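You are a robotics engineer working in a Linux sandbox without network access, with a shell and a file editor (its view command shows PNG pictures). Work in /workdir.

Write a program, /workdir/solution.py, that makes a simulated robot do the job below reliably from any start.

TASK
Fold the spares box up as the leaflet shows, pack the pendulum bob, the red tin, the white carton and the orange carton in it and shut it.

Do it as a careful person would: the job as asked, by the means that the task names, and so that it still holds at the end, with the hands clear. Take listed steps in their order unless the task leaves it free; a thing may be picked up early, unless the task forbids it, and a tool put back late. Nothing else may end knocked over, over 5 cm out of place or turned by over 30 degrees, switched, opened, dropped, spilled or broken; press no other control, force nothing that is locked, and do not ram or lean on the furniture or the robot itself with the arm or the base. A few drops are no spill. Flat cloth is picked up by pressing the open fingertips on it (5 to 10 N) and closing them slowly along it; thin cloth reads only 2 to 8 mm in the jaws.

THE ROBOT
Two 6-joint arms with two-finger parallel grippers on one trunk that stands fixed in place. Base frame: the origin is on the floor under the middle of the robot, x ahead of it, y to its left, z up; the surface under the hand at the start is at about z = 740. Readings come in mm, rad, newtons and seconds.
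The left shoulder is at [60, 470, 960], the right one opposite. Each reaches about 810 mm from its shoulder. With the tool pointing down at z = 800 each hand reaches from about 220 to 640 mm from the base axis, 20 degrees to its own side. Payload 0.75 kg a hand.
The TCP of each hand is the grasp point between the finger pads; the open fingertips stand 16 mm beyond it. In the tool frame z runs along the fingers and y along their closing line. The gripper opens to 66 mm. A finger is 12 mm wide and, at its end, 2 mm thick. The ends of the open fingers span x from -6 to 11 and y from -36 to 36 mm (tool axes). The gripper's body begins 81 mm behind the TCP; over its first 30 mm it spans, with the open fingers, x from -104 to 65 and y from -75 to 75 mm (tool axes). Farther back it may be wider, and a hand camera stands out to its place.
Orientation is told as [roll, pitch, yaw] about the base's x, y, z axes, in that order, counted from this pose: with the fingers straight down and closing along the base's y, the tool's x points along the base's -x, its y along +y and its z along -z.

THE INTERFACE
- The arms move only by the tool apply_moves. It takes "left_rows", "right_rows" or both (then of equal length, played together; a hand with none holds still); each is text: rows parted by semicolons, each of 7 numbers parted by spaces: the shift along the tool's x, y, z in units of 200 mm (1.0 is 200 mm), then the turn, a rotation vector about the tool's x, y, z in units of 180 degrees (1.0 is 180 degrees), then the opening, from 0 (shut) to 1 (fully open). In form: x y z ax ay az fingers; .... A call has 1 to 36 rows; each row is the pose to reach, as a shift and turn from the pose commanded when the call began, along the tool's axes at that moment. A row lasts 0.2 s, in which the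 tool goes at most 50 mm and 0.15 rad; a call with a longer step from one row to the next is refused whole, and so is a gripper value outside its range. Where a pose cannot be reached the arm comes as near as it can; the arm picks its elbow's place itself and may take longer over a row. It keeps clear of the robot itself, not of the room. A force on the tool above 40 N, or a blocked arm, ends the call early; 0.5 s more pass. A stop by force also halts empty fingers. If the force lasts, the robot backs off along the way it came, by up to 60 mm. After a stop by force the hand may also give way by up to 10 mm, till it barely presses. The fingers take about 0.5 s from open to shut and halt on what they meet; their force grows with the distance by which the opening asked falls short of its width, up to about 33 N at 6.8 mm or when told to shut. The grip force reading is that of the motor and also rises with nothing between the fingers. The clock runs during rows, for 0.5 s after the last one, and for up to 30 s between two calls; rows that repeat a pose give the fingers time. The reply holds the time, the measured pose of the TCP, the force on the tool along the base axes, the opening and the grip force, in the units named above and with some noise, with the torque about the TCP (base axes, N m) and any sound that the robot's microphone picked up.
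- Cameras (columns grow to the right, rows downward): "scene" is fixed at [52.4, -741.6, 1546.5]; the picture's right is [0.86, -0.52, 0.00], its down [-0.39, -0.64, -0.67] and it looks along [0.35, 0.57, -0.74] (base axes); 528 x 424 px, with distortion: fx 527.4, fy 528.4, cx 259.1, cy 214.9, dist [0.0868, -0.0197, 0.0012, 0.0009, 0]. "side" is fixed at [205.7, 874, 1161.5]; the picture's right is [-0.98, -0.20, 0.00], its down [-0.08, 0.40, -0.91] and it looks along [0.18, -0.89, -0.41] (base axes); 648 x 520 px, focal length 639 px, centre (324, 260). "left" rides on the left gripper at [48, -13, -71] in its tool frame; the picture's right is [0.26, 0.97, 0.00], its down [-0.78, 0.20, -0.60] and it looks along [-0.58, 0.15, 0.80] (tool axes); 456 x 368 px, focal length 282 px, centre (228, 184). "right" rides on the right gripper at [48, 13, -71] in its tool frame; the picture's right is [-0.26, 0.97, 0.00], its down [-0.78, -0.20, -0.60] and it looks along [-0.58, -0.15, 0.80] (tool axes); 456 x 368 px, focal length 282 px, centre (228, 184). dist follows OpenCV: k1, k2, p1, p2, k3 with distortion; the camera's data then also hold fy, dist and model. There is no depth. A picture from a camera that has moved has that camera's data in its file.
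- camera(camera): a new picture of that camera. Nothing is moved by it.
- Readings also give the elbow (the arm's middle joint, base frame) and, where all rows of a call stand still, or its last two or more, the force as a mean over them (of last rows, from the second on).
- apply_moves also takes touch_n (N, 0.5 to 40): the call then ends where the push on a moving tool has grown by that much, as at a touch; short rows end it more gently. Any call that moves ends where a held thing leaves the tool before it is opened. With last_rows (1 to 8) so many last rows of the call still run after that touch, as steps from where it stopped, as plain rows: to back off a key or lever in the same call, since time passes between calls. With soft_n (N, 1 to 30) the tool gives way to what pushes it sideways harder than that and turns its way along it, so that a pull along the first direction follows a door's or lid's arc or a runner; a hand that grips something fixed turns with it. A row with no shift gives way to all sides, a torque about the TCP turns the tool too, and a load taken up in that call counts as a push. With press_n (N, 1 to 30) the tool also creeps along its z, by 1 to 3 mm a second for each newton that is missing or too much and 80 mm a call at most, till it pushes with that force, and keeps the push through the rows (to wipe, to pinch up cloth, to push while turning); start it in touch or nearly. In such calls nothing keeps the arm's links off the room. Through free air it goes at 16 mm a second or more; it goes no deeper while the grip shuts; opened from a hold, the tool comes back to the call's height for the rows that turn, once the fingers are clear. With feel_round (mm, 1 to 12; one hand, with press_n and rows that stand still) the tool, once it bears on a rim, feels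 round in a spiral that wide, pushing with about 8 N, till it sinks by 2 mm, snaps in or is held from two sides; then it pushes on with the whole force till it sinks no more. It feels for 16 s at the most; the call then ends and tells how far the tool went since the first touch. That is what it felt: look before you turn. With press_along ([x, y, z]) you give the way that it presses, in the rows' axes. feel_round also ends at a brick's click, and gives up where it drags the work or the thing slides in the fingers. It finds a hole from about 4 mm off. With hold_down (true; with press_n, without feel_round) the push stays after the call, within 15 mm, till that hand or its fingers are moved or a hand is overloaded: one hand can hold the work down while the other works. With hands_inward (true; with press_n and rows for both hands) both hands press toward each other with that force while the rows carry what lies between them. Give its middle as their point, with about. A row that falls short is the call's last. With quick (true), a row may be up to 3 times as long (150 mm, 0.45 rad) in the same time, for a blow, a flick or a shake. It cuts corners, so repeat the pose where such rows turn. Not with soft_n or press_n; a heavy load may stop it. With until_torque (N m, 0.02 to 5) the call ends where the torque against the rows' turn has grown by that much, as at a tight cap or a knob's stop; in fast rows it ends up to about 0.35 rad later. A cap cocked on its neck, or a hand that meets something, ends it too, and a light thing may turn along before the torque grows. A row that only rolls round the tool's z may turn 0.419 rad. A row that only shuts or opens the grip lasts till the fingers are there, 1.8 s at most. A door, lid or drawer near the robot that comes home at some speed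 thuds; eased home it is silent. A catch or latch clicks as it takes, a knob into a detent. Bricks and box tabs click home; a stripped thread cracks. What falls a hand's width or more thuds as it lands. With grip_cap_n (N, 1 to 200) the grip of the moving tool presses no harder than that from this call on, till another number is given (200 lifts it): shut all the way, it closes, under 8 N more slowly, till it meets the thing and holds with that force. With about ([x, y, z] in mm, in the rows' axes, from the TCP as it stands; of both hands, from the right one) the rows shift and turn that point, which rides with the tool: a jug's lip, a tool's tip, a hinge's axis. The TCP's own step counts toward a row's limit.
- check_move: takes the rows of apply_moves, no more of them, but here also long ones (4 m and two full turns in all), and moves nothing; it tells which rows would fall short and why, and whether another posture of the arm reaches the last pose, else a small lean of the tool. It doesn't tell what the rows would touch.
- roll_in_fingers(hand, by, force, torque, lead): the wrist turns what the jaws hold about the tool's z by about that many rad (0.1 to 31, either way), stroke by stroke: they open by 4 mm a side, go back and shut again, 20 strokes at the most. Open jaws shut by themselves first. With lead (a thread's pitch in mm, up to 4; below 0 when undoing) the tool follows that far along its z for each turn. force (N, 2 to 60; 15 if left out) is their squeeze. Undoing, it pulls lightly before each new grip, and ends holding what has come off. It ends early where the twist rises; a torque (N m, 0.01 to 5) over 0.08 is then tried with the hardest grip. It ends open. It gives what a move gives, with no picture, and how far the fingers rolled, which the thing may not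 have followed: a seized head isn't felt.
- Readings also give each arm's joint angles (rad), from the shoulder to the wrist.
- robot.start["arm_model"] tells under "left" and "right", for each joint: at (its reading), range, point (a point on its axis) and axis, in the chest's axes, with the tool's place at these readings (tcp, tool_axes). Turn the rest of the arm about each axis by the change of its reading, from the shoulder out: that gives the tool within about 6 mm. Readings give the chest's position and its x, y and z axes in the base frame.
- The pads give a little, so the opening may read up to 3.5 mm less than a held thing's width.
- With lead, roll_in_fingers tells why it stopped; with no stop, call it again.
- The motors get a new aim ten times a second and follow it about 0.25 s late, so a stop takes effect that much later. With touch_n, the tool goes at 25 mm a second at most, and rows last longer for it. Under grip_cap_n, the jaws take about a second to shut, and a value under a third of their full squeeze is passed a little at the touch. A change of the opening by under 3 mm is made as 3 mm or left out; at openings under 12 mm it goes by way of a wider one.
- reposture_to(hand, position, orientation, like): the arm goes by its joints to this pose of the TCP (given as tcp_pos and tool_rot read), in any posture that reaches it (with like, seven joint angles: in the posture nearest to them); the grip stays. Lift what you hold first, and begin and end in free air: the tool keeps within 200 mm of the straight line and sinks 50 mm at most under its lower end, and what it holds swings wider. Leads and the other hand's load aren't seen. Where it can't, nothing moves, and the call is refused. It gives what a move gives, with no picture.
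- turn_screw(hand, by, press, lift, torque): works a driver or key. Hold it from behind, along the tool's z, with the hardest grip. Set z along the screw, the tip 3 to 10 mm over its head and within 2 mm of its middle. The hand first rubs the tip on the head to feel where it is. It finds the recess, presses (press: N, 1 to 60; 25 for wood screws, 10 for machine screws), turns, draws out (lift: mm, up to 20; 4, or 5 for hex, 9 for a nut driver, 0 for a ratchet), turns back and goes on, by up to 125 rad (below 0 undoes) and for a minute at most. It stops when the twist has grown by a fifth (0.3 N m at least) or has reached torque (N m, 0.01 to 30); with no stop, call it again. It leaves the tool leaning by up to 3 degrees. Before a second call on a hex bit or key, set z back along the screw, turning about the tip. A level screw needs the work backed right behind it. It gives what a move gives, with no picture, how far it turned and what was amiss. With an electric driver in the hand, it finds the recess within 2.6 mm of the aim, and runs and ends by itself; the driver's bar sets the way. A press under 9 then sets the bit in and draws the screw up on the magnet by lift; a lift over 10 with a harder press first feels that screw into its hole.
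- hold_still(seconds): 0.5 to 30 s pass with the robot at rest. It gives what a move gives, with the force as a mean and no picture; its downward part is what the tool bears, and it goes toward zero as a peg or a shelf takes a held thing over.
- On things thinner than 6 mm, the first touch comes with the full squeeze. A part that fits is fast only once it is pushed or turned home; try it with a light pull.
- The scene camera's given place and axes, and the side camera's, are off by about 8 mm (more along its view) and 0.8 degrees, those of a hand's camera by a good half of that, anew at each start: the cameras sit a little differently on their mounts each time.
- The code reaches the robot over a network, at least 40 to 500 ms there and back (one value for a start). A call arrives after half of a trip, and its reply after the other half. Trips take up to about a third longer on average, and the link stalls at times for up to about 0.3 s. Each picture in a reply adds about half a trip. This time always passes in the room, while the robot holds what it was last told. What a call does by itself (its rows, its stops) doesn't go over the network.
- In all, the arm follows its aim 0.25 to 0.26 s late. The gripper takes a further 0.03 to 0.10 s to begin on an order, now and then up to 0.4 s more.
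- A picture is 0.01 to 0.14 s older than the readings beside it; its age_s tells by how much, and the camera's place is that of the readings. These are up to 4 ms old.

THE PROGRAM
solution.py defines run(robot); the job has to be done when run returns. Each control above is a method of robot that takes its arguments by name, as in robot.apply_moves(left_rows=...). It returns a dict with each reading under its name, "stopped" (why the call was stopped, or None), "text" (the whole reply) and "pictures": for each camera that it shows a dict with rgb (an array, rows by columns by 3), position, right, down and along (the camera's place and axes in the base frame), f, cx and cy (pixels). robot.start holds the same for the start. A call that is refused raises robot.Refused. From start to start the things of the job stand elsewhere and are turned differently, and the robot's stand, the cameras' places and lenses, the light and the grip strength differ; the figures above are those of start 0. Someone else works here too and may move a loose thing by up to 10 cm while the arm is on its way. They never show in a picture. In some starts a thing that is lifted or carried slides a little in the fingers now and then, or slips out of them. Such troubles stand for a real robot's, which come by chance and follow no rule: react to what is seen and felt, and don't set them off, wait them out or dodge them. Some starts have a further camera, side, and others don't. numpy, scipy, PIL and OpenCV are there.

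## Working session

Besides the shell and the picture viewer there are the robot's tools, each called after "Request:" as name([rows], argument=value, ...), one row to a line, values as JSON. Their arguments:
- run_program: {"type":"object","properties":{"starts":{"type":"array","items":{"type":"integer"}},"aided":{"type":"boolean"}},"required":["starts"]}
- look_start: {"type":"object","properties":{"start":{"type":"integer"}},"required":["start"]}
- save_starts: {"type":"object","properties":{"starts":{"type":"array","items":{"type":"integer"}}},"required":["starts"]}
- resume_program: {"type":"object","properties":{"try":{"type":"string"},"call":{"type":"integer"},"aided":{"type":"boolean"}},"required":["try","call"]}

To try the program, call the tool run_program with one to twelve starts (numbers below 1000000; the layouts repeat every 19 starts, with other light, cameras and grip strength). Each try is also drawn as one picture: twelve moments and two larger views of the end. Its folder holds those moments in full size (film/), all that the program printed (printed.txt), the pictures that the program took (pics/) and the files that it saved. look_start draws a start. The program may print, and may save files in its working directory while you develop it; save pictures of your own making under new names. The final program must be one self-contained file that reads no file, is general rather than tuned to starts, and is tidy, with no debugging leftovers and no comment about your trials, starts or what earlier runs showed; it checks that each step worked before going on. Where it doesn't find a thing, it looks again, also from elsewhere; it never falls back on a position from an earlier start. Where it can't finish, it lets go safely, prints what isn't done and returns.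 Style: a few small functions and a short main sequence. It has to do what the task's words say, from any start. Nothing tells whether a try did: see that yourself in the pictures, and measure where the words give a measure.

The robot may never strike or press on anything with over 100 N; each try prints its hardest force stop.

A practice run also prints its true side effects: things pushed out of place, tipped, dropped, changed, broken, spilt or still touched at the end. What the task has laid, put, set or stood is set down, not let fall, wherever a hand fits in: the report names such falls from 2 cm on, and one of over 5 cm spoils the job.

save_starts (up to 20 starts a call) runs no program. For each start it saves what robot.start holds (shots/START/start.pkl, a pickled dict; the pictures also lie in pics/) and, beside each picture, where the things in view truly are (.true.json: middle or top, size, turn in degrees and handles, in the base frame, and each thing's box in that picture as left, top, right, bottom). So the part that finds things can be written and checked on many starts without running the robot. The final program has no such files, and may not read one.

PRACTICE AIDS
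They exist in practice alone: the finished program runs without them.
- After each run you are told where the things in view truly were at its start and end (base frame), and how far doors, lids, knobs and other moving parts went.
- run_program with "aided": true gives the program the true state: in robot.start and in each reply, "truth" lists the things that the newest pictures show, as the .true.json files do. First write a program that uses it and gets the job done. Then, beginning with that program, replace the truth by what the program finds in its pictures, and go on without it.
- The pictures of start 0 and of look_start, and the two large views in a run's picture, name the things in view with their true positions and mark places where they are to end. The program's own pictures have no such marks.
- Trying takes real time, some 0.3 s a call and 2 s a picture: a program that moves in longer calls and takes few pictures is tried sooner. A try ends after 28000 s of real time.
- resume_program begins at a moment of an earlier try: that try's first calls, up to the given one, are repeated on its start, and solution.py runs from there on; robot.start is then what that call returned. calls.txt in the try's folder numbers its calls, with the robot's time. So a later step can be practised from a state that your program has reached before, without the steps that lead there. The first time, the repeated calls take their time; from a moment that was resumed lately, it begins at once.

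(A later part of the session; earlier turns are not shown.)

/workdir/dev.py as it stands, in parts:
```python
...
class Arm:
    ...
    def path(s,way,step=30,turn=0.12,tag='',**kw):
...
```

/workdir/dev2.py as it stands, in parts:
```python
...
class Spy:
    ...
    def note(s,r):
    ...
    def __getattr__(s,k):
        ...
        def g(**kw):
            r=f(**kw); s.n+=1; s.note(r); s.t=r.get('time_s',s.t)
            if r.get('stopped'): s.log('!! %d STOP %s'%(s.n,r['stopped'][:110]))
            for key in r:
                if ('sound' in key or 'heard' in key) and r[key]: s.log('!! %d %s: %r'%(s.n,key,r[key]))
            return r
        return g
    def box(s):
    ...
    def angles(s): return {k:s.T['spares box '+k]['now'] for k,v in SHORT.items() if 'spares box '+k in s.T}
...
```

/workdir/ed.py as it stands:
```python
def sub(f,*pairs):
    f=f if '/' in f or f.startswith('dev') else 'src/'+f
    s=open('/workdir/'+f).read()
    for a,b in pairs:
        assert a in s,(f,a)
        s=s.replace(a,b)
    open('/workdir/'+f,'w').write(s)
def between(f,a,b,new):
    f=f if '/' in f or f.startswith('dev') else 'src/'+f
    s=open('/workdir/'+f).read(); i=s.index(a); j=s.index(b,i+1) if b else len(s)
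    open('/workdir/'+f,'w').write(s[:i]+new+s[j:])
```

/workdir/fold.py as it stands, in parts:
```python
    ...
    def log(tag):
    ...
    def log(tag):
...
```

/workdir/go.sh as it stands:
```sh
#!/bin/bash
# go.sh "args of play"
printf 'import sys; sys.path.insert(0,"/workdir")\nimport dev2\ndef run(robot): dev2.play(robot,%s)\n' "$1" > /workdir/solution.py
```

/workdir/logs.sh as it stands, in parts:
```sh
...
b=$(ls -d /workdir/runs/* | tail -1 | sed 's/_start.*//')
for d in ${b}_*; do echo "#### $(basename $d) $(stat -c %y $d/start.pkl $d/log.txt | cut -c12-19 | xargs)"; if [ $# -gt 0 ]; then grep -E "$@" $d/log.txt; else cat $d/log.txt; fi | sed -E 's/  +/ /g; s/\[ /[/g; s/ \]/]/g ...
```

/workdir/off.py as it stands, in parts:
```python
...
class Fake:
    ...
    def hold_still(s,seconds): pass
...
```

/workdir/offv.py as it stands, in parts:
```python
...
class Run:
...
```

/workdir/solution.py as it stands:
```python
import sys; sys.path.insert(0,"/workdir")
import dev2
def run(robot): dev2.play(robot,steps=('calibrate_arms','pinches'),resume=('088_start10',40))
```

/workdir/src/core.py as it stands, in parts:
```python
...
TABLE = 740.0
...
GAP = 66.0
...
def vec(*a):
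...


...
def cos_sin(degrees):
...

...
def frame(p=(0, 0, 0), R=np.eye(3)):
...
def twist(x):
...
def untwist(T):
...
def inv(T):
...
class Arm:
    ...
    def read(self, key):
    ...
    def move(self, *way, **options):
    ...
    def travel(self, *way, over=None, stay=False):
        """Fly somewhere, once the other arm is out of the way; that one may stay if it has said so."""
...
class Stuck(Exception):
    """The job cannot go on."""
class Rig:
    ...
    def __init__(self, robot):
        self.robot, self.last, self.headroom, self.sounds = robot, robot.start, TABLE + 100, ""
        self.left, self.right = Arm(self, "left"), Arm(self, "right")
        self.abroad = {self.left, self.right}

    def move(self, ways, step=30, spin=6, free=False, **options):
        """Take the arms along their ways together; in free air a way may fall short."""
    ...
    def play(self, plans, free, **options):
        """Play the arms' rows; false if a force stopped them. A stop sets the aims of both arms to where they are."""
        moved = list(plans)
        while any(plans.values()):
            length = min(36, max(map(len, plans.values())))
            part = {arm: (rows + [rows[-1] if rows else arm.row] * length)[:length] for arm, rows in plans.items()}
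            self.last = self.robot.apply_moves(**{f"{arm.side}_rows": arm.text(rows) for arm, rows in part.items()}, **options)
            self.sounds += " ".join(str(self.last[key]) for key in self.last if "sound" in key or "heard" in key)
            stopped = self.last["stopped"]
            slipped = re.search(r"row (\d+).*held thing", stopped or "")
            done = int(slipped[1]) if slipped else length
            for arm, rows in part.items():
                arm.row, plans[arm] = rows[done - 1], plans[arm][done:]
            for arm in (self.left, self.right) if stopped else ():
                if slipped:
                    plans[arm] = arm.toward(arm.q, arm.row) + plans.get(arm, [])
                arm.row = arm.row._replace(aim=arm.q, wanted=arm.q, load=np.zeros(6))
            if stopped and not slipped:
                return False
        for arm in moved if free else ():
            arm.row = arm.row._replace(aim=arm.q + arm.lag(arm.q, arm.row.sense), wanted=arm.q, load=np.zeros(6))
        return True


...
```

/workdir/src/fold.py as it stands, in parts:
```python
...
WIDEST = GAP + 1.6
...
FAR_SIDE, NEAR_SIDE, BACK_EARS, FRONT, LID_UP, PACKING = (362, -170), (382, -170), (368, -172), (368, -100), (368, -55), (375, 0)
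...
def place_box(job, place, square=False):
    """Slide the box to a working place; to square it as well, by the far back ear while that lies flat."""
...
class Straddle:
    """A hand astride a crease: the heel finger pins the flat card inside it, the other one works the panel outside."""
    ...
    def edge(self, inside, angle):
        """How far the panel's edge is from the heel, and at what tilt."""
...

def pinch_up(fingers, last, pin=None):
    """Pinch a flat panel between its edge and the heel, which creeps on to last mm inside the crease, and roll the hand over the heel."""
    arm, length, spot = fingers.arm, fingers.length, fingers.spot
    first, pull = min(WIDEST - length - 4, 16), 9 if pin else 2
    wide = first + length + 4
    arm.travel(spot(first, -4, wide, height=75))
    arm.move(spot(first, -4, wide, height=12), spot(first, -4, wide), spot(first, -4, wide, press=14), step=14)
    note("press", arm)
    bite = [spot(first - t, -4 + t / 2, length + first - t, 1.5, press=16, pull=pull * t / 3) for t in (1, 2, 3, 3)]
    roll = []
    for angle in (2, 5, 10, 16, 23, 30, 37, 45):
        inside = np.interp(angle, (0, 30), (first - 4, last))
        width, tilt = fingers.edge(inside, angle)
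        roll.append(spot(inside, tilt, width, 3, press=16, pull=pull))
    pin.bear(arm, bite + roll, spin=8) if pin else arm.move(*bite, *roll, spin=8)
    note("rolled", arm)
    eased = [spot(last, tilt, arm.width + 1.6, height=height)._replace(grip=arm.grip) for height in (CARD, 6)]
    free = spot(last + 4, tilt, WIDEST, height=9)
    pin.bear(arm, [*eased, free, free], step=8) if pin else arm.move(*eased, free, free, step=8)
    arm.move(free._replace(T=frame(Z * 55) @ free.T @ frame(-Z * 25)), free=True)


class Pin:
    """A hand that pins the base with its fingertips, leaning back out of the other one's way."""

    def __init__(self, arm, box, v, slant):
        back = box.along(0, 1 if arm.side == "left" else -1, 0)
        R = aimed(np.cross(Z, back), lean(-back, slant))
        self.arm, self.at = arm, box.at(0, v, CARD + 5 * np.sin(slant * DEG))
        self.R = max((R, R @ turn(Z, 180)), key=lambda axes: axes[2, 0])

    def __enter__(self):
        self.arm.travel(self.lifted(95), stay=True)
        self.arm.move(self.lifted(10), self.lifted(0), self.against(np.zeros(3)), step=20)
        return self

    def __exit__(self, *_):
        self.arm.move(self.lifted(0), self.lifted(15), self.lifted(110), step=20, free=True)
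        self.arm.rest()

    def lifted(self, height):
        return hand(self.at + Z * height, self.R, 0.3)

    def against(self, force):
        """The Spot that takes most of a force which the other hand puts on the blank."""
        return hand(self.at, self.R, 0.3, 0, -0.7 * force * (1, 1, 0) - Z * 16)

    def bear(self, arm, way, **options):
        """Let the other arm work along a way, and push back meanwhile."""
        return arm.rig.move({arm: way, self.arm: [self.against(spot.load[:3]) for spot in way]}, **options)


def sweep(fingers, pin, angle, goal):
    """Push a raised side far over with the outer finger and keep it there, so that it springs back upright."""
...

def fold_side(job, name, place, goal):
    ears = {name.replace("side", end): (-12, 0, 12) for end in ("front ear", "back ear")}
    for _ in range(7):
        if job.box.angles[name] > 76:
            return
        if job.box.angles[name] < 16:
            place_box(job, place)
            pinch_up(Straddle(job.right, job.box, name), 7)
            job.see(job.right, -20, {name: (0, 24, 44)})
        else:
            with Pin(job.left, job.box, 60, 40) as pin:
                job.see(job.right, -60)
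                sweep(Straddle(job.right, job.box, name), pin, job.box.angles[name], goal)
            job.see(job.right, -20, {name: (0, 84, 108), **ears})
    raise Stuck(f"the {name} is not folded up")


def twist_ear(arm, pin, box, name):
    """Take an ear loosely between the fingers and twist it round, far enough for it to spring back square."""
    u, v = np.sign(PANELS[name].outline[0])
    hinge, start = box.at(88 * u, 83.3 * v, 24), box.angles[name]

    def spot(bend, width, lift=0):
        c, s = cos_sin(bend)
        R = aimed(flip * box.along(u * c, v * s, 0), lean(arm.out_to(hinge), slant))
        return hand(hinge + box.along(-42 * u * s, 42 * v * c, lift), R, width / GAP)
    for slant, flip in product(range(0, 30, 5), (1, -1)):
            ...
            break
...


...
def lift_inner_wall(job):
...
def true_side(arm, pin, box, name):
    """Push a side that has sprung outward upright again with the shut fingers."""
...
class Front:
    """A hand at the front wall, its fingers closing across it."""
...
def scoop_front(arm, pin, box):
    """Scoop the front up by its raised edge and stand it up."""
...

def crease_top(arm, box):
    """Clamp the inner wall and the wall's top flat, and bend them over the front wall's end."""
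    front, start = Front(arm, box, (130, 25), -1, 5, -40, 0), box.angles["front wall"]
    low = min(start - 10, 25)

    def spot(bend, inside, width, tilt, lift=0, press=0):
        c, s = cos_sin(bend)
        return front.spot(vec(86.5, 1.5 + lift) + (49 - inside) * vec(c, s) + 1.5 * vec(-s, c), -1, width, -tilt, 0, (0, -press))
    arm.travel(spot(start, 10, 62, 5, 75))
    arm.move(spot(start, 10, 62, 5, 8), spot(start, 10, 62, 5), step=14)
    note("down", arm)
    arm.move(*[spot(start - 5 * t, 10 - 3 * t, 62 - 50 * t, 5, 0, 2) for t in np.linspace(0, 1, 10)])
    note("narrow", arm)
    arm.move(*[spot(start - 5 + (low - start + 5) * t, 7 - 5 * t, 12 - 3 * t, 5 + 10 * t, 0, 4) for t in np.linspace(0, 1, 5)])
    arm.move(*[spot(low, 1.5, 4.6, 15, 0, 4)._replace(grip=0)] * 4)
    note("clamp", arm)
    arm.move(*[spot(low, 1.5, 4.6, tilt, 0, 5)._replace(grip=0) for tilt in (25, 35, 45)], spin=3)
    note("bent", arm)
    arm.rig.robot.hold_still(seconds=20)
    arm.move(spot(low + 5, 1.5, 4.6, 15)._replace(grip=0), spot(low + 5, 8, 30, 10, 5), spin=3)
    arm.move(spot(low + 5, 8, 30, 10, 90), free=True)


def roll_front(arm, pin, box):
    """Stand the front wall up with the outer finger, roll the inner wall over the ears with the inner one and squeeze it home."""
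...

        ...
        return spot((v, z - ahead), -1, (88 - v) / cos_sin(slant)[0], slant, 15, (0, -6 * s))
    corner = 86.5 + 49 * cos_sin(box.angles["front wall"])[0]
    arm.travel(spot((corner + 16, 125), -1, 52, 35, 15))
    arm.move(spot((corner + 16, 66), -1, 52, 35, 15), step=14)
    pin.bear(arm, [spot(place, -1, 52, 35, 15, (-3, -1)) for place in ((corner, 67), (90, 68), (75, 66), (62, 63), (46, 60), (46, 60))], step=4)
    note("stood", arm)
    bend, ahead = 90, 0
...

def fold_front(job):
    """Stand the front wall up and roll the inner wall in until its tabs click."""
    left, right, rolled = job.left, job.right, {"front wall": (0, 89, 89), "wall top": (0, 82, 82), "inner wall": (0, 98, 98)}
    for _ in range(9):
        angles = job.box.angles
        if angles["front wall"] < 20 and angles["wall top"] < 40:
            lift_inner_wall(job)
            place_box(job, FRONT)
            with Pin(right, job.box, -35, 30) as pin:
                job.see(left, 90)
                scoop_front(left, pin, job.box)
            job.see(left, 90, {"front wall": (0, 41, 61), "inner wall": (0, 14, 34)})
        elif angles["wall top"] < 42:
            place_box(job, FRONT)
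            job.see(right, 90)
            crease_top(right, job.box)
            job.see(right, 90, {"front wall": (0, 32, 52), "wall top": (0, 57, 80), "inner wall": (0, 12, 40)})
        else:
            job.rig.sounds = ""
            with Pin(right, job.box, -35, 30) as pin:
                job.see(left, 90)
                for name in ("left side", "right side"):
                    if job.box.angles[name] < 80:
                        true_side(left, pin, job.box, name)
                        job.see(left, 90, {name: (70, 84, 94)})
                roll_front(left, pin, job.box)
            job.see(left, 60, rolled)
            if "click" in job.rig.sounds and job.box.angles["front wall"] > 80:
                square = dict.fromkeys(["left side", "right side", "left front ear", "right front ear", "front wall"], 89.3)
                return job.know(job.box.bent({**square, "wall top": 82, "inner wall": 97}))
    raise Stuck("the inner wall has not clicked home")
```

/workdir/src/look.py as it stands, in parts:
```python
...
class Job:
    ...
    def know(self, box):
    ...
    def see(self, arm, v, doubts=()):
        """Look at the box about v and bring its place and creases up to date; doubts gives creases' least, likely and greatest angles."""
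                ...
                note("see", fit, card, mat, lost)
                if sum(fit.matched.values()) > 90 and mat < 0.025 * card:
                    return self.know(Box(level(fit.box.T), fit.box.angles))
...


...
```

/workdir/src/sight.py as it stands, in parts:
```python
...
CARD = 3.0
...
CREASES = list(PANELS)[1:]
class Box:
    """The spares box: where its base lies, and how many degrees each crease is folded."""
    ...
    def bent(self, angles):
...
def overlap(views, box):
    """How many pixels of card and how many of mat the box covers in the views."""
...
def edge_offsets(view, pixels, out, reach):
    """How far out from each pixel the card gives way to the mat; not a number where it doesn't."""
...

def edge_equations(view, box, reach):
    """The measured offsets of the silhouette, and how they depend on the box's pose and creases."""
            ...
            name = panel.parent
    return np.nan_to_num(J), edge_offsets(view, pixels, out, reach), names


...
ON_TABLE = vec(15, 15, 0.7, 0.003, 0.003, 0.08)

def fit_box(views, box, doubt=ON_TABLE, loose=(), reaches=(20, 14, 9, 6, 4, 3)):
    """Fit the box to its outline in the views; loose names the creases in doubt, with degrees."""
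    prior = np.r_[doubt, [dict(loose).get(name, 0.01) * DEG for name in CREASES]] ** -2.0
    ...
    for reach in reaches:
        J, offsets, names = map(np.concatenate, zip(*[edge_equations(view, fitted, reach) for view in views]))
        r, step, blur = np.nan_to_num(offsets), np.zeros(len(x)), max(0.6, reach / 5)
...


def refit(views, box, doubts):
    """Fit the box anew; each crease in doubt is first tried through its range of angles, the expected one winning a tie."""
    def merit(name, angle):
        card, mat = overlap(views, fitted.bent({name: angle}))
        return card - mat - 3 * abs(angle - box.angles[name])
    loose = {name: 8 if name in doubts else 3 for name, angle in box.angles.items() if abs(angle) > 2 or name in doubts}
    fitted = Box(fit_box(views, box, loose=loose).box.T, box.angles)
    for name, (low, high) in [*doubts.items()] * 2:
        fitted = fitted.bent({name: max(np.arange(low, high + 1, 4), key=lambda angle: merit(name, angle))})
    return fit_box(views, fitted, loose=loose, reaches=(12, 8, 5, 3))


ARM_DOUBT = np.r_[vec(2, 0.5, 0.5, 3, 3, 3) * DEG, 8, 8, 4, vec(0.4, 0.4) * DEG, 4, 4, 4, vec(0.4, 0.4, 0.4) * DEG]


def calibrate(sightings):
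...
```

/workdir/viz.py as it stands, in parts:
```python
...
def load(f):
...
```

```bash
cd /workdir; ls old old/v1; grep -n "def pinch_up" -A32 old/v1/work.py; cat runs/090*/log.txt | cut -c1-150
```

```text
old:
aid.py
close1.py
close2.py
core.py
core2.py
v1

old/v1:
aid.py
core.py
look.py
sight.py
work.py
60:def pinch_up(fingers, angles=(5, 11, 18, 26, 35, 45), pull=2, last=7):
61-    """Pinch a flat panel between its edge and the heel, and roll the hand over the heel."""
62-    arm, length = fingers.arm, fingers.length
63-    first = min(WIDEST - length - 4, 16)
64-    fingers.set_down(first, -4, first + length + 4)
65-    note(fingers, "press")
66-    arm.move(*[fingers.spot(first + (last - first) * t, -4 + 1.5 * t, length + (first + 4) * (1 - t) + last * t, 4 * t, press=18, pull=pull * t)
67-               for t in np.linspace(0.2, 1, 5)])
68-    note(fingers, "pinch")
69-    for angle in angles:
70-        tighter = arm.read("grasp_force") < 11.5 and arm.read("grip_width") + 1.6 > length + 1
71-        width, tilt = fingers.edge(last, angle)
72-        arm.move(fingers.spot(last, tilt, width, press=18, pull=pull)._replace(grip=arm.grip - tighter * 3.1 / GAP))
73-        note(fingers, angle)
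74-        if arm.read("grasp_force") < 2:
75-            break
76-    fingers.let_go(last, tilt)
77-
78-
79-def bend_on(fingers, angle, goal):
80-    """Bend on a panel that already stands up: the fingers carry its edge till it is steep enough to slide, and then shut on it."""
81-    arm, length = fingers.arm, fingers.length
82-    inside = min(WIDEST - 6 - length * np.cos(angle * DEG), length + 7)
83-    inside = inside if inside > length + 3 else min(inside, length - 10)
84-    fingers.set_down(inside, -2, min(WIDEST, inside + length * np.cos(angle * DEG) + 12))
85-    note(fingers, "press")
86-    overlap, way, tilt = length * np.sin(angle * DEG) - 1, [], -2
87-    for bend in np.arange(angle, goal + 1, 5):
88-        (reach, rise), (c, s) = fingers.edge(inside, bend), cos_sin(bend)
89-        sliding = bend - tilt > 35
90-        if sliding:
91-            lever = np.interp(bend, (50, 110), (0, 24))
92-            tilt = min(45, max(tilt if bend < 110 else 0, np.arctan2(lever * s - 1.5 * c - 1.5, inside + lever * c + 1.5 * s) / DEG))
45 see [ 0.1 -0.6 -0. ] n385 m0.1% box 401 -394 -35 |
54 see [-1.4  0.1 -0. ] n370 m0.1% box 364 -185 0 |
62 see [-1.6  0.3  0.6] n393 m0.1% box 363 -173 -2 |
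69 see [-1.6 -0.4  0.6] n379 m0.0% box 363 -173 -2 |
press th0.1 tip 138.5 1.6 heel 73.6 5.9 w63.4/66.0 N0.1 F-5,21 x365
bite th0.1 tip 134.0 1.7 heel 79.5 4.4 w52.9/50.9 N6.1 F11,15 x366
0 th0.1 tip 134.5 1.2 heel 80.4 3.9 w52.6/47.8 N12.7 F19,12 x365
2 th1.2 tip 133.7 1.5 heel 82.6 4.1 w49.6/44.7 N12.0 F21,14 x365
6 th4.6 tip 133.1 1.2 heel 81.9 3.8 w49.5/44.7 N11.5 F21,12 x365
11 th9.1 tip 134.6 1.4 heel 83.3 4.1 w49.4/44.7 N11.1 F21,12 x364
16 th13.7 tip 133.4 1.6 heel 82.0 3.9 w49.2/44.7 N11.0 F20,12 x364
21 th18.4 tip 134.0 2.5 heel 82.2 4.8 w49.0/44.7 N10.4 F20,13 x364
27 th24.0 tip 134.1 2.1 heel 82.3 4.2 w48.8/44.7 N10.1 F16,15 x364
35 th31.6 tip 134.0 2.7 heel 82.0 4.4 w48.4/44.7 N9.3 F12,15 x364
45 th11.5 tip 126.2 23.5 heel 84.8 4.9 w43.2/44.7 N0.0 F12,12 x364
104 see [-1.6 -0.7  0.6] n256 m0.1% box 379 -167 -4 | LS=12(-11)
111 see [-1.3 -0.1  0.7] n280 m0.0% box 379 -167 -4 | LS=12(-11)
press th0.1 tip 139.0 0.8 heel 71.8 5.6 w65.8/66.0 N0.2 F7,28 x381
bite th0.6 tip 137.6 0.5 heel 81.7 3.2 w54.3/50.9 N7.2 F13,24 x381
0 th0.6 tip 137.4 0.5 heel 81.8 3.2 w54.1/47.8 N15.0 F16,27 x381
2 th1.5 tip 137.0 1.2 heel 81.3 3.9 w54.1/47.8 N14.2 F19,26 x381
6 th5.3 tip 137.2 0.6 heel 81.6 3.5 w53.9/44.7 N23.3 F20,25 x381
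11 th10.0 tip 137.6 0.7 heel 82.0 3.9 w53.7/44.7 N23.0 F21,29 x382
16 th14.8 tip 138.0 0.5 heel 82.3 4.0 w53.5/44.7 N22.6 F21,27 x382
21 th19.8 tip 137.9 -0.1 heel 82.4 3.6 w53.1/44.7 N21.5 F24,29 x382
!! 129 STOP stopped in row 1 (right hand): the force on the tool passed its limit at 40 N (the readings are from after the
27 th4.5 tip 136.6 15.6 heel 82.7 4.6 w53.1/44.7 N0.0 F-2,1 x382
== pinches done at call 134, 235 s, real 170 s cpu 4
ALL DONE
```

```bash
cd /workdir; ls runs | tail -22 | xargs; for d in runs/086*; do echo "### $d"; sed -n '/fold_all_ears done/,$p' $d/log.txt | sed -E 's/  +/ /g; s/\[ /[/g; s/ \]/]/g; s/stopped in //; s/; the commanded.*//; s/\(the readings.*//' | grep -v " roll " | cut -c1-190 | head -34; done
```

```text
075_start14 076_start14 077_start14 078_start14 079_start14 080_start14 081_start3 082_start3 083_start3 084_start3 085_start3 086_start14 086_start5 087_start1 087_start10 087_start12 087_start5 088_start1 088_start10 088_start12 089_start10 090_start10
### runs/086_start14
== fold_all_ears done at call 414, 997 s, real 739 s cpu 50
421 see [-0.8 -0.1 0.2] n388 m0.6% box 375 -93 -3 | I~12(+3) RS=78 LS=83 RF=79 LF=81(+3)
434 see [-0. -0.6 0.2] n426 m0.2% box 375 -92 -3 | F=42(+3) T=1 I=14(-5) RS=77 LS~80 RF=79 LF=81
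439 see [-0.6 1.4 0.2] n209 m0.5% box 375 -92 -3 | F=42(+4) T=1 I=14(-4) RS=77 LS=80 RF=79 LF=81
!! 443 STOP row 5 (right hand): the held thing left the tool
453 see [-2.7 19. -0.5] n321 m2.0% box 375 -97 -3 | F=20(+18) T=38(+26) I=34(-28) RS=77 LS=80 RF=78 LF=81
459 see [-1.7 16.5 -0.3] n423 m2.5% box 375 -97 -3 | F=20(+23) T=38(+20) I=34(-31) RS=77 LS=80 RF=78 LF=80
468 see [-1. 20.5 -0.4] n427 m2.9% box 375 -97 -3 | F=19(+28) T=38(+16) I=34(-32) RS=82 LS=80 RF=78 LF=80
468 see LOST [-1. 20.5 -0.4] n427 m2.9% box 375 -97 -3 | F=19(+28) T=38(+16) I=34(-32) RS=82 LS=80 RF=78 LF=80
472 see [-1.6 20.2 -0.4] n429 m2.9% box 375 -97 -3 | F=19(+28) T=38(+15) I=34(-32) RS=82 LS=80 RF=78 LF=80
472 see LOST [-1.6 20.2 -0.4] n430 m2.9% box 375 -97 -3 | F=19(+28) T=38(+15) I=34(-32) RS=82 LS=80 RF=78 LF=80
476 see [-1.1 23.1 -0.5] n527 m3.3% box 375 -97 -3 | F=19(+29) T=38(+17) I=34(-31) RS=82 LS=80 RF=78 LF=80
476 see LOST [-0.5 11.5 -0.7] n493 m1.9% box 375 -97 -3 | F=19(+16) T=38(+22) I=34(-30) RS=82 LS=80 RF=78 LF=80
494 see [-1.3 24.7 -0.3] n332 m2.5% box 370 -91 -2 | F=50(+33) T=38(+41) I=63(+33) RS=82 LS~83 RF=81 LF=81(+3)
494 see LOST [-1.3 24.7 -0.3] n332 m2.5% box 370 -91 -2 | F=50(+33) T=38(+41) I=63(+33) RS=82 LS~83 RF=81 LF=81(+3)
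498 see [-1.6 25.5 -0.4] n433 m2.2% box 370 -91 -2 | F=50(+35) T=38(+39) I=63(+33) RS=82 LS=83 RF=81 LF=81
505 see [-0.7 19.2 -0.3] n359 m1.5% box 370 -91 -2 | F=50(+27) T=38(+39) I=63(+33) RS=82 LS=83 RF=81 LF=81
!! 523 STOP row 10 (left hand): the held thing left the tool
533 see [-0.8 23.4 0.5] n367 m2.3% box 365 -82 -3 | F=52(+31) T=31(+48) I=70(+26) RS=82 LS=83 RF=81 LF=82(+3)
540 see [-0.3 19.5 0.5] n366 m1.4% box 366 -82 -3 | F=52(+25) T=31(+48) I=70(+26) RS=82 LS=83 RF=81 LF=82(+3)
561 see [-0.7 24.1 0.1] n337 m2.3% box 361 -71 -2 | F=52(+32) T=31(+47) I=71(+25) RS=82 LS=83 RF=81(+3) LF=82(+3)
568 see [-0. 19.2 0.1] n371 m1.4% box 361 -71 -2 | F=52(+24) T=31(+47) I=71(+25) RS=82 LS=83 RF=81 LF=82
!! 579 STOP row 2 (right hand): the force on the tool passed its limit at 40 N 
589 see [-1. 0.1 0.5] n595 m0.0% box 362 -45 -3 | F=52 T=31(+18) I=71(-21) RS=82 LS=83 RF=81(+3) LF=82
596 see [-1.4 0.6 0.5] n526 m0.1% box 362 -45 -3 | F=52 T=31(+15) I=71(-19) RS=82 LS=83 RF=81(+3) LF=82
!! 604 STOP row 1 (left hand): the held thing left the tool
!! 607 STOP row 1 (left hand): the held thing left the tool
!! 609 STOP row 6 (left hand): the held thing left the tool
619 see [-1.3 0.1 0.1] n585 m0.0% box 360 -43 -2 | F=52 T=31(+15) I=71(-18) RS=82 LS=83 RF=81(+3) LF=82
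626 see [-1.3 -0.2 0.2] n511 m0.0% box 361 -42 -2 | F=52 T=31(+14) I=71(-17) RS=82 LS=83 RF=81(+3) LF=82
!! 633 STOP row 2 (left hand): the held thing left the tool
!! 635 STOP row 2 (left hand): the held thing left the tool
646 see [-1.5 -1.5 0.2] n569 m0.0% box 360 -42 -2 | F=52 T=31 I=71(-6) RS=82 LS=83 RF=81(+3) LF=82
655 see [-1.5 0. 0.4] n377 m0.1% box 372 -84 -2 | F~50 T~31 I=71(-5) RS=82 LS=82 RF=81(+4) LF~81(+3)
### runs/086_start5
== fold_all_ears done at call 409, 930 s, real 686 s cpu 39
416 see [-0.7 0.5 -0.4] n371 m0.4% box 373 -99 -4 | I~12 RS=77 LS=82 RF=79 LF=79
429 see [-0.4 -0.2 -0.5] n404 m0.2% box 374 -98 -4 | F=42(+3) T=1 I=14(-5) RS=77 LS~79 RF=79 LF=79
434 see [-0. 0.5 -0.5] n245 m0.3% box 374 -98 -4 | F=42(+4) T=1 I=14(-5) RS=77 LS=79 RF=79 LF=79
447 see [-0.2 1.3 0.2] n435 m0.0% box 374 -94 -5 | F=33(-4) T=56(+12) I=10(-8) RS=77 LS=79 RF=79 LF=79
453 see [-1.1 -0. 0.2] n570 m0.1% box 374 -94 -5 | F=33 T=56(+10) I=10(-8) RS=77 LS=79 RF=79 LF=79
462 see [-1.1 -0.1 -0.3] n602 m0.0% box 374 -94 -4 | F=33 T=56(+10) I=10(-7) RS=77 LS=79 RF=79 LF=79
471 see [-0.3 -0.3 -0.3] n634 m0.0% box 374 -93 -4 | F=33 T=56(+9) I=10(-7) RS=83 LS=79 RF=79 LF=79
!! 480 STOP row 1 (left hand): the force on the tool passed its limit at 40 N 
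498 see [-1.6 24.2 0.2] n437 m2.9% box 375 -96 -5 | F=52(+34) T=58(+20) I=54(+42) RS=84 LS=84(-3) RF=83 LF=83
498 see LOST [-1.6 24.2 0.2] n440 m2.9% box 375 -96 -5 | F=52(+34) T=58(+20) I=54(+42) RS=84 LS=84(-3) RF=83 LF=83
502 see [-1.8 22.2 -0.1] n622 m2.0% box 375 -96 -5 | F=52(+32) T=58(+19) I=54(+42) RS=84 LS=84(-3) RF=83(-3) LF=83
509 see [-2.3 18.5 -0.] n451 m1.0% box 375 -96 -5 | F=52(+25) T=58(+18) I=54(+42) RS=84 LS=84 RF=83 LF=83
528 see [-0.8 0.7 -0.1] n723 m0.2% box 371 -84 -4 | F=90 T=80 I=99(-3) RS=89 LS=89 RF=90(-4) LF=90(-3)
535 see [-0.3 1.4 -0.5] n669 m0.1% box 372 -83 -4 | F=90 T=80(-3) I=99(-3) RS=89 LS=89 RF=90(-3) LF=90(-3)
551 see [-0.8 1.1 -0.4] n736 m0.1% box 371 -81 -3 | F=90 T=82(-5) I=97 RS=89 LS=89 RF=90(-3) LF=90(-3)
558 see [-1.4 0.7 -0.5] n679 m0.1% box 372 -80 -3 | F=90 T=82(-5) I=97 RS=89 LS=89 RF=90(-3) LF=90(-3)
575 see [-0.3 0.7 0.4] n729 m0.1% box 370 -77 -3 | F=90 T=83(-5) I=96 RS=89 LS=89 RF=90(-3) LF=90(-3)
582 see [-1.3 0.3 0.4] n641 m0.1% box 371 -76 -3 | F=90 T=83(-6) I=96 RS=89 LS=89 RF=90(-3) LF=90(-3)
599 see [-0.5 0.9 0.] n747 m0.1% box 370 -74 -2 | F=89 T=84(-7) I=95 RS=89 LS=89 RF=90(-3) LF=90(-3)
606 see [-1.3 0.8 0.1] n689 m0.1% box 371 -74 -2 | F=89 T=84(-7) I=95 RS=89 LS=89 RF=90(-3) LF=90
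623 see [-0.8 1.8 0.2] n719 m0.1% box 369 -72 -1 | F=89 T=85(-7) I=94 RS=89 LS=89 RF=90(-4) LF=90(-3)
630 see [-0.9 0.1 0.1] n680 m0.1% box 369 -71 -1 | F=89 T=85(-8) I=94 RS=89 LS=89 RF=90(-4) LF=90(-3)
646 see [-0.7 0.9 0.2] n746 m0.1% box 367 -69 0 | F=89 T=86(-8) I=94 RS=89 LS=89 RF=90(-3) LF=90
STUCK in fold_front 646 the inner wall has not clicked home
```

```bash
cd /workdir; grep -rIl -i "click" runs/06[5-9]* runs/08* 2>/dev/null | head -20; grep -i -h "click" runs/065*/*.txt | cut -c1-400 | head; grep -n -i "sound\|heard\|click" old/aid.py old/v1/*.py dev.py | head; ls runs/086_start5 | head -20; tail -5 runs/086_start5/calls.txt | cut -c1-200
```

```text
runs/065_start14/log.txt
runs/086_start14/log.txt
runs/086_start5/log.txt
414 open 15 [ -0.6 101.1  19.7] [-0.6 60.9 19.3] [-10  18   3] [-1  0 16] g 38.6 0.0 box 390 -105 2 | F=89.5 T=80.6 I=98.5 RS=88.7 LS=88.7 RF=89.6 LF=89.6  click, click
old/aid.py:33:    extra=' '.join(str(r[k]) for k in r if 'sound' in k or 'heard' in k)
old/v1/aid.py:64:        extra=' '.join(str(r[k]) for k in r if 'sound' in k or 'heard' in k)
old/v1/aid.py:82:            s.camera(camera=d.cam); r=d.rig.last; a=d.arm or d.L; print(s.n,SHORT.get(f,f),tag,*[put(inv(d.box.T),tip_of(a.pose,a.read('grip_width')/66,k)) for k in (1,-1)],*[(d.box.T[:3,:3].T@vec(*a.read('wrist_force'))).round().astype(int) for a in (d.L,d.R)],'g',a.read('grip_width'),a.read('grasp_force'),s.ang(),(r['stopped'] or '')[:60],*[r[k] for k in r if 'sound' in k or 'heard' in k]); return
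dev.py:98:            print('%3d %s %-8s'%(s.w.n,s.side[0],tag),s.mp,'err',s.mp-want,(rv(s.mR@c[-1][1].T)/D),'F',s.F,'g',r[s.side+'_grip_width'],r[s.side+'_grasp_force'],r['stopped'] or '',r.get('sound',''),s.w.ang())
calls.txt
film
film.png
log.txt
pics
printed.txt
solution.py
start.pkl
state_125.pkl
state_316.pkl
state_40.pkl
state_409.pkl
views
642 1487.1 s apply_moves
643 1491.0 s apply_moves
644 1491.2 s camera
645 1494.4 s apply_moves
646 1494.5 s camera
```

```bash
cd /workdir; python3 -c "
import pickle,glob
d=pickle.load(open(sorted(glob.glob('runs/086_start5/views/*'))[-1],'rb'))
for k,v in d['T'].items():
    if k in ('spares box','spares box inner wall','spares box wall top') or 'tab' in k: print(v)
print(list(d['T']))
S=pickle.load(open('runs/086_start5/state_409.pkl','rb')); print([k for k in S['last']]); print(S['last']['text'][-500:])
"; grep -n "sound\|heard" runs/08*/log.txt | head; sed -n '/^40[0-9]/,$p' runs/065_start14/log.txt | tail -16 | cut -c1-200
```

```text
{'name': 'spares box', 'centre': [367.0, -69.0, 741.0], 'size': [173.0, 173.0, 3.0], 'yaw': -180.0, 'tilt': 0, 'foot_top_z': [740.0, 743.0]}
{'name': 'spares box wall top', 'centre': [367.0, 14.0, 791.0], 'moves': 'turns', 'axis': [1.0, 0.01, 0.0], 'pivot': [367.0, 18.0, 790.0], 'now': 85.5, 'shut_open': [90.0, 0.0]}
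{'name': 'spares box inner wall', 'centre': [367.0, 11.0, 767.0], 'handles': [[367.0, 10.0, 751.0]], 'moves': 'turns', 'axis': [1.0, 0.01, 0.0], 'pivot': [367.0, 11.0, 791.0], 'now': 93.7, 'shut_open': [90.0, 0.0]}
['spares box', 'pendulum bob', 'spares box inside', 'red tin', 'white carton', 'orange carton', 'spares box right side', 'spares box right front ear', 'spares box front wall', 'pendulum spider', 'spares box wall top', 'spares box right back ear', 'spares box inner wall', 'spares box back wall', 'spares box left side', 'spares box left front ear', 'hour two tile', 'hour one tile', 'spares box right lid wing', 'spares box lid', 'spares box left back ear', 'spares box left lid wing', 'spares box lid flap', 'yellow carton', 'green carton', 'gilt bezel ring', 'hour nine tile', 'hour four tile', 'spares box leaflet']
['stopped', 'text', 'time_s', 'left_tcp_pos', 'left_tool_rot', 'left_wrist_force', 'left_ft_torque', 'left_grip_width', 'left_grasp_force', 'left_joint angles', 'left_elbow', 'right_tcp_pos', 'right_tool_rot', 'right_wrist_force', 'right_ft_torque', 'right_grip_width', 'right_grasp_force', 'right_joint angles', 'right_elbow', "right joints allow a turn about the tool's z of", 'chest position', 'chest axes', 'truth', 'pictures']
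t_elbow: [185.9, 260.0, 1143.0]
right_tcp_pos: [306.5, -568.2, 975.0]
right_tool_rot: [0.028, -0.04, 0.005]
right_wrist_force: [9.4, -3.1, -1.2]
right_ft_torque: [-0.16, -0.32, -0.04]
right_grip_width: 65.9
right_grasp_force: 0.1
right_joint angles: [-0.41, -0.281, 0.0, 2.157, 0.044, 1.241, -0.431]
right_elbow: [36.2, -460.0, 1264.9]
right joints allow a turn about the tool's z of: [3.491, -2.618]
chest position: [-0.2, -0.1, 960.0]
chest axes: [[1.0, 0.0, 0.0], [0.0, 1.0, 0.0], [0.0, 0.0, 1.0]]
401 roll 128 8 [ 3.2 88.6 22.3] [ 3.5 56.5 22.3] [-3  5  6] [ 1  0 14] g 30.5 2.1 box 392 -107 1 | F=88.6 T=97.6 I=48.1 RS=90.1 LS=90.0 RF=89.5 LF=89.5 
404 roll squeeze [ 2.9 88.8 18.7] [ 3.3 63.7 18.6] [  8 -14  -5] [ 1 -1 16] g 23.5 2.9 box 392 -107 1 | F=88.7 T=97.3 I=59.8 RS=90.1 LS=90.0 RF=89.5 LF=89.5 
406 roll squeeze [ 3.5 88.7 19.7] [ 3.9 68.6 19.9] [  9 -16   0] [-2  0 16] g 18.6 14.8 box 392 -107 1 | F=88.6 T=87.1 I=76.4 RS=89.7 LS=89.7 RF=89.5 LF=89.5 
408 roll squeeze [ 2.1 89.2 20.5] [ 2.5 74.1 20.7] [ 15 -25   0] [ 0 -1 15] g 13.5 21.4 box 391 -106 2 | F=89.1 T=73.5 I=98.0 RS=89.2 LS=89.3 RF=89.6 LF=89.6 
410 roll squeeze [ 1.2 90.  21. ] [ 1.3 80.  21.1] [ 13 -25  -1] [-1  0 14] g 8.4 22.4 box 390 -105 2 | F=89.8 T=73.6 I=106.7 RS=88.5 LS=88.5 RF=89.6 LF=89.6 
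== saved 410 
412 down 15 [ 1.  90.5 20.1] [ 1.1 80.5 20.1] [-1  5  8] [ 0  1 15] g 8.4 22.7 box 390 -105 2 | F=89.8 T=73.8 I=106.4 RS=88.5 LS=88.5 RF=89.6 LF=89.6 
414 open 15 [ -0.6 101.1  19.7] [-0.6 60.9 19.3] [-10  18   3] [-1  0 16] g 38.6 0.0 box 390 -105 2 | F=89.5 T=80.6 I=98.5 RS=88.7 LS=88.7 RF=89.6 LF=89.6  click, click
416 open 15 [ -0.4 113.9  20.4] [-0.5 47.8 19.7] [-6 12  3] [-1  0 15] g 64.5 0.1 box 390 -105 2 | F=89.5 T=80.6 I=98.4 RS=88.7 LS=88.7 RF=89.6 LF=89.6 
== saved 416 
```

```bash
cd /workdir; grep -h "held thing" runs/*/log.txt runs/*/printed.txt 2>/dev/null | cut -c1-330 | awk '{print length($0), $0}' | sort -n | tail -3; sed -n 438,456p runs/086_start14/calls.txt | xargs; grep -n "held" old/v1/core.py old/core*.py | head -5
```

```text
152 172 FL open A [-12.9   4.2] B [17.5 33.8] phi 70.9 g 66.0/40.8 N 0.1 [-2  0  1] 385 -125 -8 stopped in row 1 (right hand): the held thing left the tool;
195 367 tip 100 [-6.  88.9 36.8] [-9.1 65.6 48.4] [ 2 -3  0] [-1 -2  1] gL 24.6 6.2 box 390 -109 2 | F=87.3 T=34.9 I=92.1 RS=84.6 LS=84.6 stopped in row 4 (left hand): the held thing left the tool;  
217 385 roll squeeze [ 2.8 88.7 20.1] [ 2.8 79.  20.1] [ 1 -3  0] [-2 -1  2] gL 8.1 29.1 box 391 -109 2 | F=90.6 T=57.6 I=121.7 RS=87.6 LS=87.6 RF=90.0 LF=90.0 stopped in row 2 (left hand): the held thing left the tool;  
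438 1063.7 s apply_moves 439 1063.8 s camera 440 1068.0 s apply_moves 441 1070.0 s apply_moves 442 1072.7 s apply_moves 443 1074.8 s apply_moves 444 1075.6 s apply_moves 445 1077.1 s apply_moves 446 1080.2 s apply_moves 447 1100.8 s hold_still 448 1104.0 s apply_moves 449 1105.4 s apply_moves 450 1107.5 s apply_moves 451 1107.6 s camera 452 1110.8 s apply_moves 453 1110.9 s camera 454 1119.3 s apply_moves 455 1121.5 s apply_moves 456 1125.2 s apply_moves
old/v1/core.py:231:            slipped = re.search(r"row (\d+).*held thing", stopped or "")
```

```bash
cd /workdir; grep -rhI "commanded" runs/*/log.txt runs/*/printed.txt 2>/dev/null | sed -E 's/.*(stopped in)/\1/; s/[0-9]+/N/g' | cut -c1-400 | sort | uniq -c | sort -rn | head -8
```

```text
     10 stopped in row N (left hand): the held thing left the tool; the commanded pose is now the measured one
      4 stopped in row N (right hand): the held thing left the tool; the commanded pose is now the measured one
      1 stopped in row N (right hand): the force on the tool passed its limit at N N (the readings are from after the stop); the commanded pose is now the measured one  box [ N -N  N] -N tN | LF=N.N LB=N.N
      1 stopped in row N (right hand): the force on the tool passed its limit at N N (the readings are from after the stop); the commanded pose is now the measured one
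      1 stopped in row N (right hand): the arm was blocked (hand on the other arm); the commanded pose is now the meas
```

```bash
cd /workdir; cat > /tmp/e.py <<'EOF'
import sys; sys.path.insert(0,'/workdir')
from ed import *
between('fold.py','def pinch_up(','class Pin:','''def pinch_up(fingers, last, pin=None):
    """Pinch a flat panel between its edge and the heel, which creeps on to last mm inside the crease, and roll the hand over the heel."""
    arm, length, spot = fingers.arm, fingers.length, fingers.spot
    first, press = min(WIDEST - length - 4, 16), 18
    wide, (pull, firm) = first + length + 4, (10, 14) if pin else (2, 11.5)

    def go(*way, **options):
        return pin.bear(arm, way, **options) if pin else arm.move(*way, **options)
    arm.travel(spot(first, -4, wide, height=75))
    arm.move(spot(first, -4, wide, height=12), spot(first, -4, wide), spot(first, -4, wide, press=14), step=14)
    go(*[spot(first + (last - first) * t, 1.5 * t - 4, wide + (length + last - wide) * t, 4 * t, press=press, pull=pull * t / 2) for t in np.linspace(0.2, 1, 5)])
    for angle in (0, 2, 6, 11, 17, 23, 29, 35, 40, 45):
        tighter = arm.read("grasp_force") < firm and arm.width + 1.6 > length + 1.5
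        press = max(min(press, press + 30 - np.linalg.norm(arm.read("wrist_force"))), 12)
        width, tilt = fingers.edge(last, angle)
        calm = go(spot(last, max(tilt, -2.5), width, press=press, pull=pull)._replace(grip=arm.grip - tighter * 3.1 / GAP))
        if not calm or angle > 5 and arm.read("grasp_force") < 1.5:
            break
    note(f"rolled {angle} {press:.0f}", arm)
    free = spot(last + 4, tilt, WIDEST, height=9)
    go(*[spot(last, tilt, arm.width + 1.6, height=height)._replace(grip=arm.grip) for height in (CARD, 6)], free, free, step=8)
    arm.move(free._replace(T=frame(Z * 55) @ free.T @ frame(-Z * 25)), free=True)


''')
between('fold.py','def fold_side(','def twist_ear(','''def fold_side(job, name, place, goal):
    """Pinch a side up until a finger gets behind it, and sweep it over."""
    ears = {name.replace("side", end): (-12, 0, 12) for end in ("front ear", "back ear")}
    for _ in range(3):
        place_box(job, place)
        with Pin(job.left, job.box, 60, 40) as pin:
            job.see(job.right, -60)
            for _ in range(4):
                if job.box.angles[name] < 15:
                    pinch_up(Straddle(job.right, job.box, name), 7, pin)
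                    job.see(job.right, -60, {name: (0, 16, 36)})
            if job.box.angles[name] >= 15:
                sweep(Straddle(job.right, job.box, name), pin, job.box.angles[name], goal)
        job.see(job.right, -20, {name: (0, 84, 108), **ears})
        if job.box.angles[name] > 74:
            return
    raise Stuck(f"the {name} is not folded up")


''')
between('fold.py','def crease_top(','def roll_front(','''def crease_top(arm, box):
    """Press the front wall's end down on the table, clamp the wall's top and the inner wall flat, and bend them over."""
    front, start = Front(arm, box, (132, 3), -1, 5, -36, 0), box.angles["front wall"] - 3

    def spot(bend, inside, width, tilt, lift=0, press=0):
        c, s = cos_sin(bend)
        return front.spot(vec(86.5, 1.5 + lift) + (49 - inside) * vec(c, s) + 1.5 * vec(-s, c), -1, width, -tilt, 0, (0, -press))
    arm.travel(spot(start, 12, 62, 5, 75))
    arm.move(spot(start, 12, 62, 5, 8), spot(start, 12, 62, 5), step=14)
    note("down", arm)
    arm.move(*[spot(start * (1 - t / 4), 12 - 2 * t, 62 - 32 * t, 5, 0, 5 * t) for t in np.linspace(0, 1, 7)])
    note("narrow", arm)
    arm.move(*[spot(start * (1 - t) * 0.75, 10 - 4 * t, 30 - 8 * t, 5, 0, 5 + 8 * t) for t in np.linspace(0, 1, 8)])
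    note("flat", arm)
    arm.move(*[spot(0, 6 - 3 * t, 22 - 16 * t, 5, 0, 13) for t in np.linspace(0, 1, 6)], *[spot(0, 2, 4.6, 5, 0, 13)._replace(grip=0)] * 4)
    note("clamp", arm)
    arm.move(*[spot(0, 2, 4.6, tilt, 0, 11)._replace(grip=0) for tilt in (15, 25, 36)], spin=3)
    note("bent", arm)
    arm.rig.robot.hold_still(seconds=20)
    arm.move(spot(5, 2, 4.6, 0)._replace(grip=0), spot(10, 6, 30, 0, 5), spin=4)
    arm.move(spot(20, 10, 30, 0, 90), free=True)


''')
sub('fold.py',('''    corner = 86.5 + 49 * cos_sin(box.angles["front wall"])[0]
    arm.travel(spot((corner + 16, 125), -1, 52, 35, 15))
    arm.move(spot((corner + 16, 66), -1, 52, 35, 15), step=14)
    pin.bear(arm, [spot(place, -1, 52, 35, 15, (-3, -1)) for place in ((corner, 67), (90, 68), (75, 66), (62, 63), (46, 60), (46, 60))], step=4)
''','''    corner, height = vec(86.5, 38) + 49 * vec(*cos_sin(box.angles["front wall"]))
    height = min(height, 66)
    arm.travel(spot((corner + 18, 125), -1, 52, 35, 15))
    arm.move(spot((corner + 18, height), -1, 52, 35, 15), step=14)
    pushes = ((corner, height), (min(corner - 5, 110), 66), (90, 68), (75, 66), (62, 63), (46, 60), (46, 60))
    pin.bear(arm, [spot(place, -1, 52, 35, 15, (-3, -1)) for place in pushes], step=4)
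'''))
between('fold.py','def fold_front(',None,'''def fold_front(job):
    """Stand the front wall up and roll the inner wall in; it stays up only once its tabs are home."""
    left, right = job.left, job.right
    for _ in range(9):
        wall, over = job.box.angles["front wall"], job.box.angles["wall top"] + job.box.angles["inner wall"]
        if wall > 82:
            square = dict.fromkeys(["left side", "right side", "left front ear", "right front ear", "front wall"], 89.3)
            return job.know(job.box.bent({**square, "wall top": 82, "inner wall": 97}))
        if wall < 25 and over < 40:
            lift_inner_wall(job)
            place_box(job, FRONT)
            with Pin(right, job.box, -35, 30) as pin:
                job.see(left, 90)
                scoop_front(left, pin, job.box)
            job.see(left, 90, {"front wall": (0, 42, 60), "inner wall": (0, 14, 34)})
        elif over < 50:
            place_box(job, FRONT)
            job.see(right, 90)
            crease_top(right, job.box)
            job.see(right, 90, {"front wall": (0, 20, 48), "wall top": (0, 64, 64), "inner wall": (0, 10, 32)})
        else:
            place_box(job, FRONT)
            with Pin(right, job.box, -35, 30) as pin:
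                job.see(left, 90)
                for name in ("left side", "right side"):
                    if job.box.angles[name] < 80:
                        true_side(left, pin, job.box, name)
                        job.see(left, 90, {name: (70, 84, 94)})
                roll_front(left, pin, job.box)
            job.see(left, 60, {"front wall": (10, 89, 90), "wall top": (50, 82, 82), "inner wall": (10, 98, 98)})
    raise Stuck("the inner wall has not clicked home")
''')
sub('core.py',('''            self.sounds += " ".join(str(self.last[key]) for key in self.last if "sound" in key or "heard" in key)\n''',''),
 ('self.robot, self.last, self.headroom, self.sounds = robot, robot.start, TABLE + 100, ""','self.robot, self.last, self.headroom = robot, robot.start, TABLE + 100'))
sub('sight.py',('def edge_equations(view, box, reach):','def edge_equations(view, box, reach, without):'),
('''    return np.nan_to_num(J), edge_offsets(view, pixels, out, reach), names
''','''    unwanted = J[:, [6 + CREASES.index(name) for name in without]].any(1)
    return np.nan_to_num(J), np.where(unwanted, np.nan, edge_offsets(view, pixels, out, reach)), names
'''),
('''def fit_box(views, box, doubt=ON_TABLE, loose=(), reaches=(20, 14, 9, 6, 4, 3)):
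    """Fit the box to its outline in the views; loose names the creases in doubt, with degrees."""''','''def fit_box(views, box, doubt=ON_TABLE, loose=(), without=(), reaches=(20, 14, 9, 6, 4, 3)):
    """Fit the box to its outline in the views, without what hangs on some creases; loose names the creases that may give, with degrees."""'''),
('edge_equations(view, fitted, reach)','edge_equations(view, fitted, reach, without)'))
between('sight.py','def refit(','ARM_DOUBT','''def refit(views, box, doubts):
    """Fit the box anew; the creases in doubt are first tried through their ranges of angles, the expected ones winning a tie."""
    def merit(angles):
        card, mat = overlap(views, fitted.bent(angles))
        return card - 2 * mat - 3 * sum(abs(angle - box.angles[name]) for name, angle in angles.items())
    loose = {name: 8 if name in doubts else 3 for name, angle in box.angles.items() if abs(angle) > 2 or name in doubts}
    fitted = Box(fit_box(views, box, loose=loose, without=doubts).box.T, box.angles)
    coarse = product(*[np.linspace(*ends, 6) for ends in doubts.values()])
    best = max([{name: box.angles[name] for name in doubts}, *(dict(zip(doubts, angles)) for angles in coarse)], key=merit)
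    for name, (low, high) in [*doubts.items()] * 2:
        best = max(({**best, name: angle} for angle in np.arange(low, high + 1, 4)), key=merit)
    return fit_box(views, fitted.bent(best), loose=loose, reaches=(12, 8, 5, 3))


''')
sub('look.py',('mat < 0.025 * card','mat < 0.012 * card'))
sub('dev2.py',('''            for key in r:
                if ('sound' in key or 'heard' in key) and r[key]: s.log('!! %d %s: %r'%(s.n,key,r[key]))
''','''            for m in re.findall(r'(?im)^.*(?:click|thud|crack|sound|heard|micro).*$',r.get('text','')): s.log('!! %d %s'%(s.n,m[:80]))
'''),("r['stopped'][:110]","r['stopped'][11:70]"))
EOF
python3 /tmp/e.py; cat > /tmp/t.py <<'EOF'
import sys,time; sys.path.insert(0,'/workdir')
from offv import *
for run,cases in (('086_start14',[(453,1),(494,2),(533,2)]),('086_start5',[(447,1),(498,2),(528,2)])):
    R=Run(run)
    for n,k in cases:
        vs=R.between(n-3,n); tr=vs[-1].true
        D={"front wall": (0, 20, 48), "wall top": (0, 64, 64), "inner wall": (0, 10, 32)} if k==1 else {"front wall": (10, 89, 90), "wall top": (50, 82, 82), "inner wall": (10, 98, 98)}
        b=Box(tr.T@twist([2,5,0,0,0,0.02]),tr.angles).bent({a:x[1] for a,x in D.items()}); t=time.time()
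        f=refit(vs,b,{a:x[::2] for a,x in D.items()}); c,m=overlap(vs,f.box)
        print(run,n,len(vs),untwist(inv(tr.T)@f.box.T)[:2],[(round(tr.angles[a]),round(f.box.angles[a])) for a in D],'%.1f%% %.1fs'%(100*m/c,time.time()-t))
EOF
python3 /tmp/t.py
```

```text
086_start14 453 2 [-1.9  1.7] [(20, 14), (38, 66), (34, 9)] 0.1% 1.1s
086_start14 494 2 [-0.8 24.8] [(50, 84), (38, 80), (63, 98)] 2.5% 1.3s
086_start14 533 2 [-0.7 23.4] [(52, 82), (31, 81), (70, 98)] 2.3% 1.2s
086_start5 447 2 [0.  1.3] [(33, 29), (56, 69), (10, 2)] 0.0% 1.1s
086_start5 498 2 [-1.  -1.6] [(52, 51), (58, 51), (54, 52)] 0.1% 1.2s
086_start5 528 2 [-0.8  0.8] [(90, 90), (80, 79), (99, 98)] 0.1% 1.3s
```

```bash
cd /workdir; python3 - <<'EOF'
from ed import *
sub('sight.py',('''    fitted = Box(fit_box(views, box, loose=loose, without=doubts).box.T, box.angles)
''','''    widest = box.bent({name: low for name, (low, _) in doubts.items()})
    fitted = Box(fit_box(views, widest, loose=loose, without=doubts).box.T, box.angles)
'''))
EOF
python3 /tmp/t.py
```

```text
086_start14 453 2 [-1.9  1.7] [(20, 14), (38, 66), (34, 9)] 0.1% 1.3s
086_start14 494 2 [-1.2 -0.1] [(50, 51), (38, 44), (63, 53)] 0.0% 1.4s
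086_start14 533 2 [-1.2  0.1] [(52, 52), (31, 41), (70, 54)] 0.0% 1.3s
086_start5 447 2 [0.  1.3] [(33, 29), (56, 69), (10, 2)] 0.0% 1.2s
086_start5 498 2 [-1.  -1.6] [(52, 51), (58, 51), (54, 52)] 0.1% 1.2s
086_start5 528 2 [-0.8  0.8] [(90, 90), (80, 79), (99, 98)] 0.1% 1.8s
```

```bash
cd /workdir; ./go.sh "verbose=('fold_sides','fold_front','raise_lid','fold_tabs','pack','shut'),pics=True"
```

```text
(no output)
```

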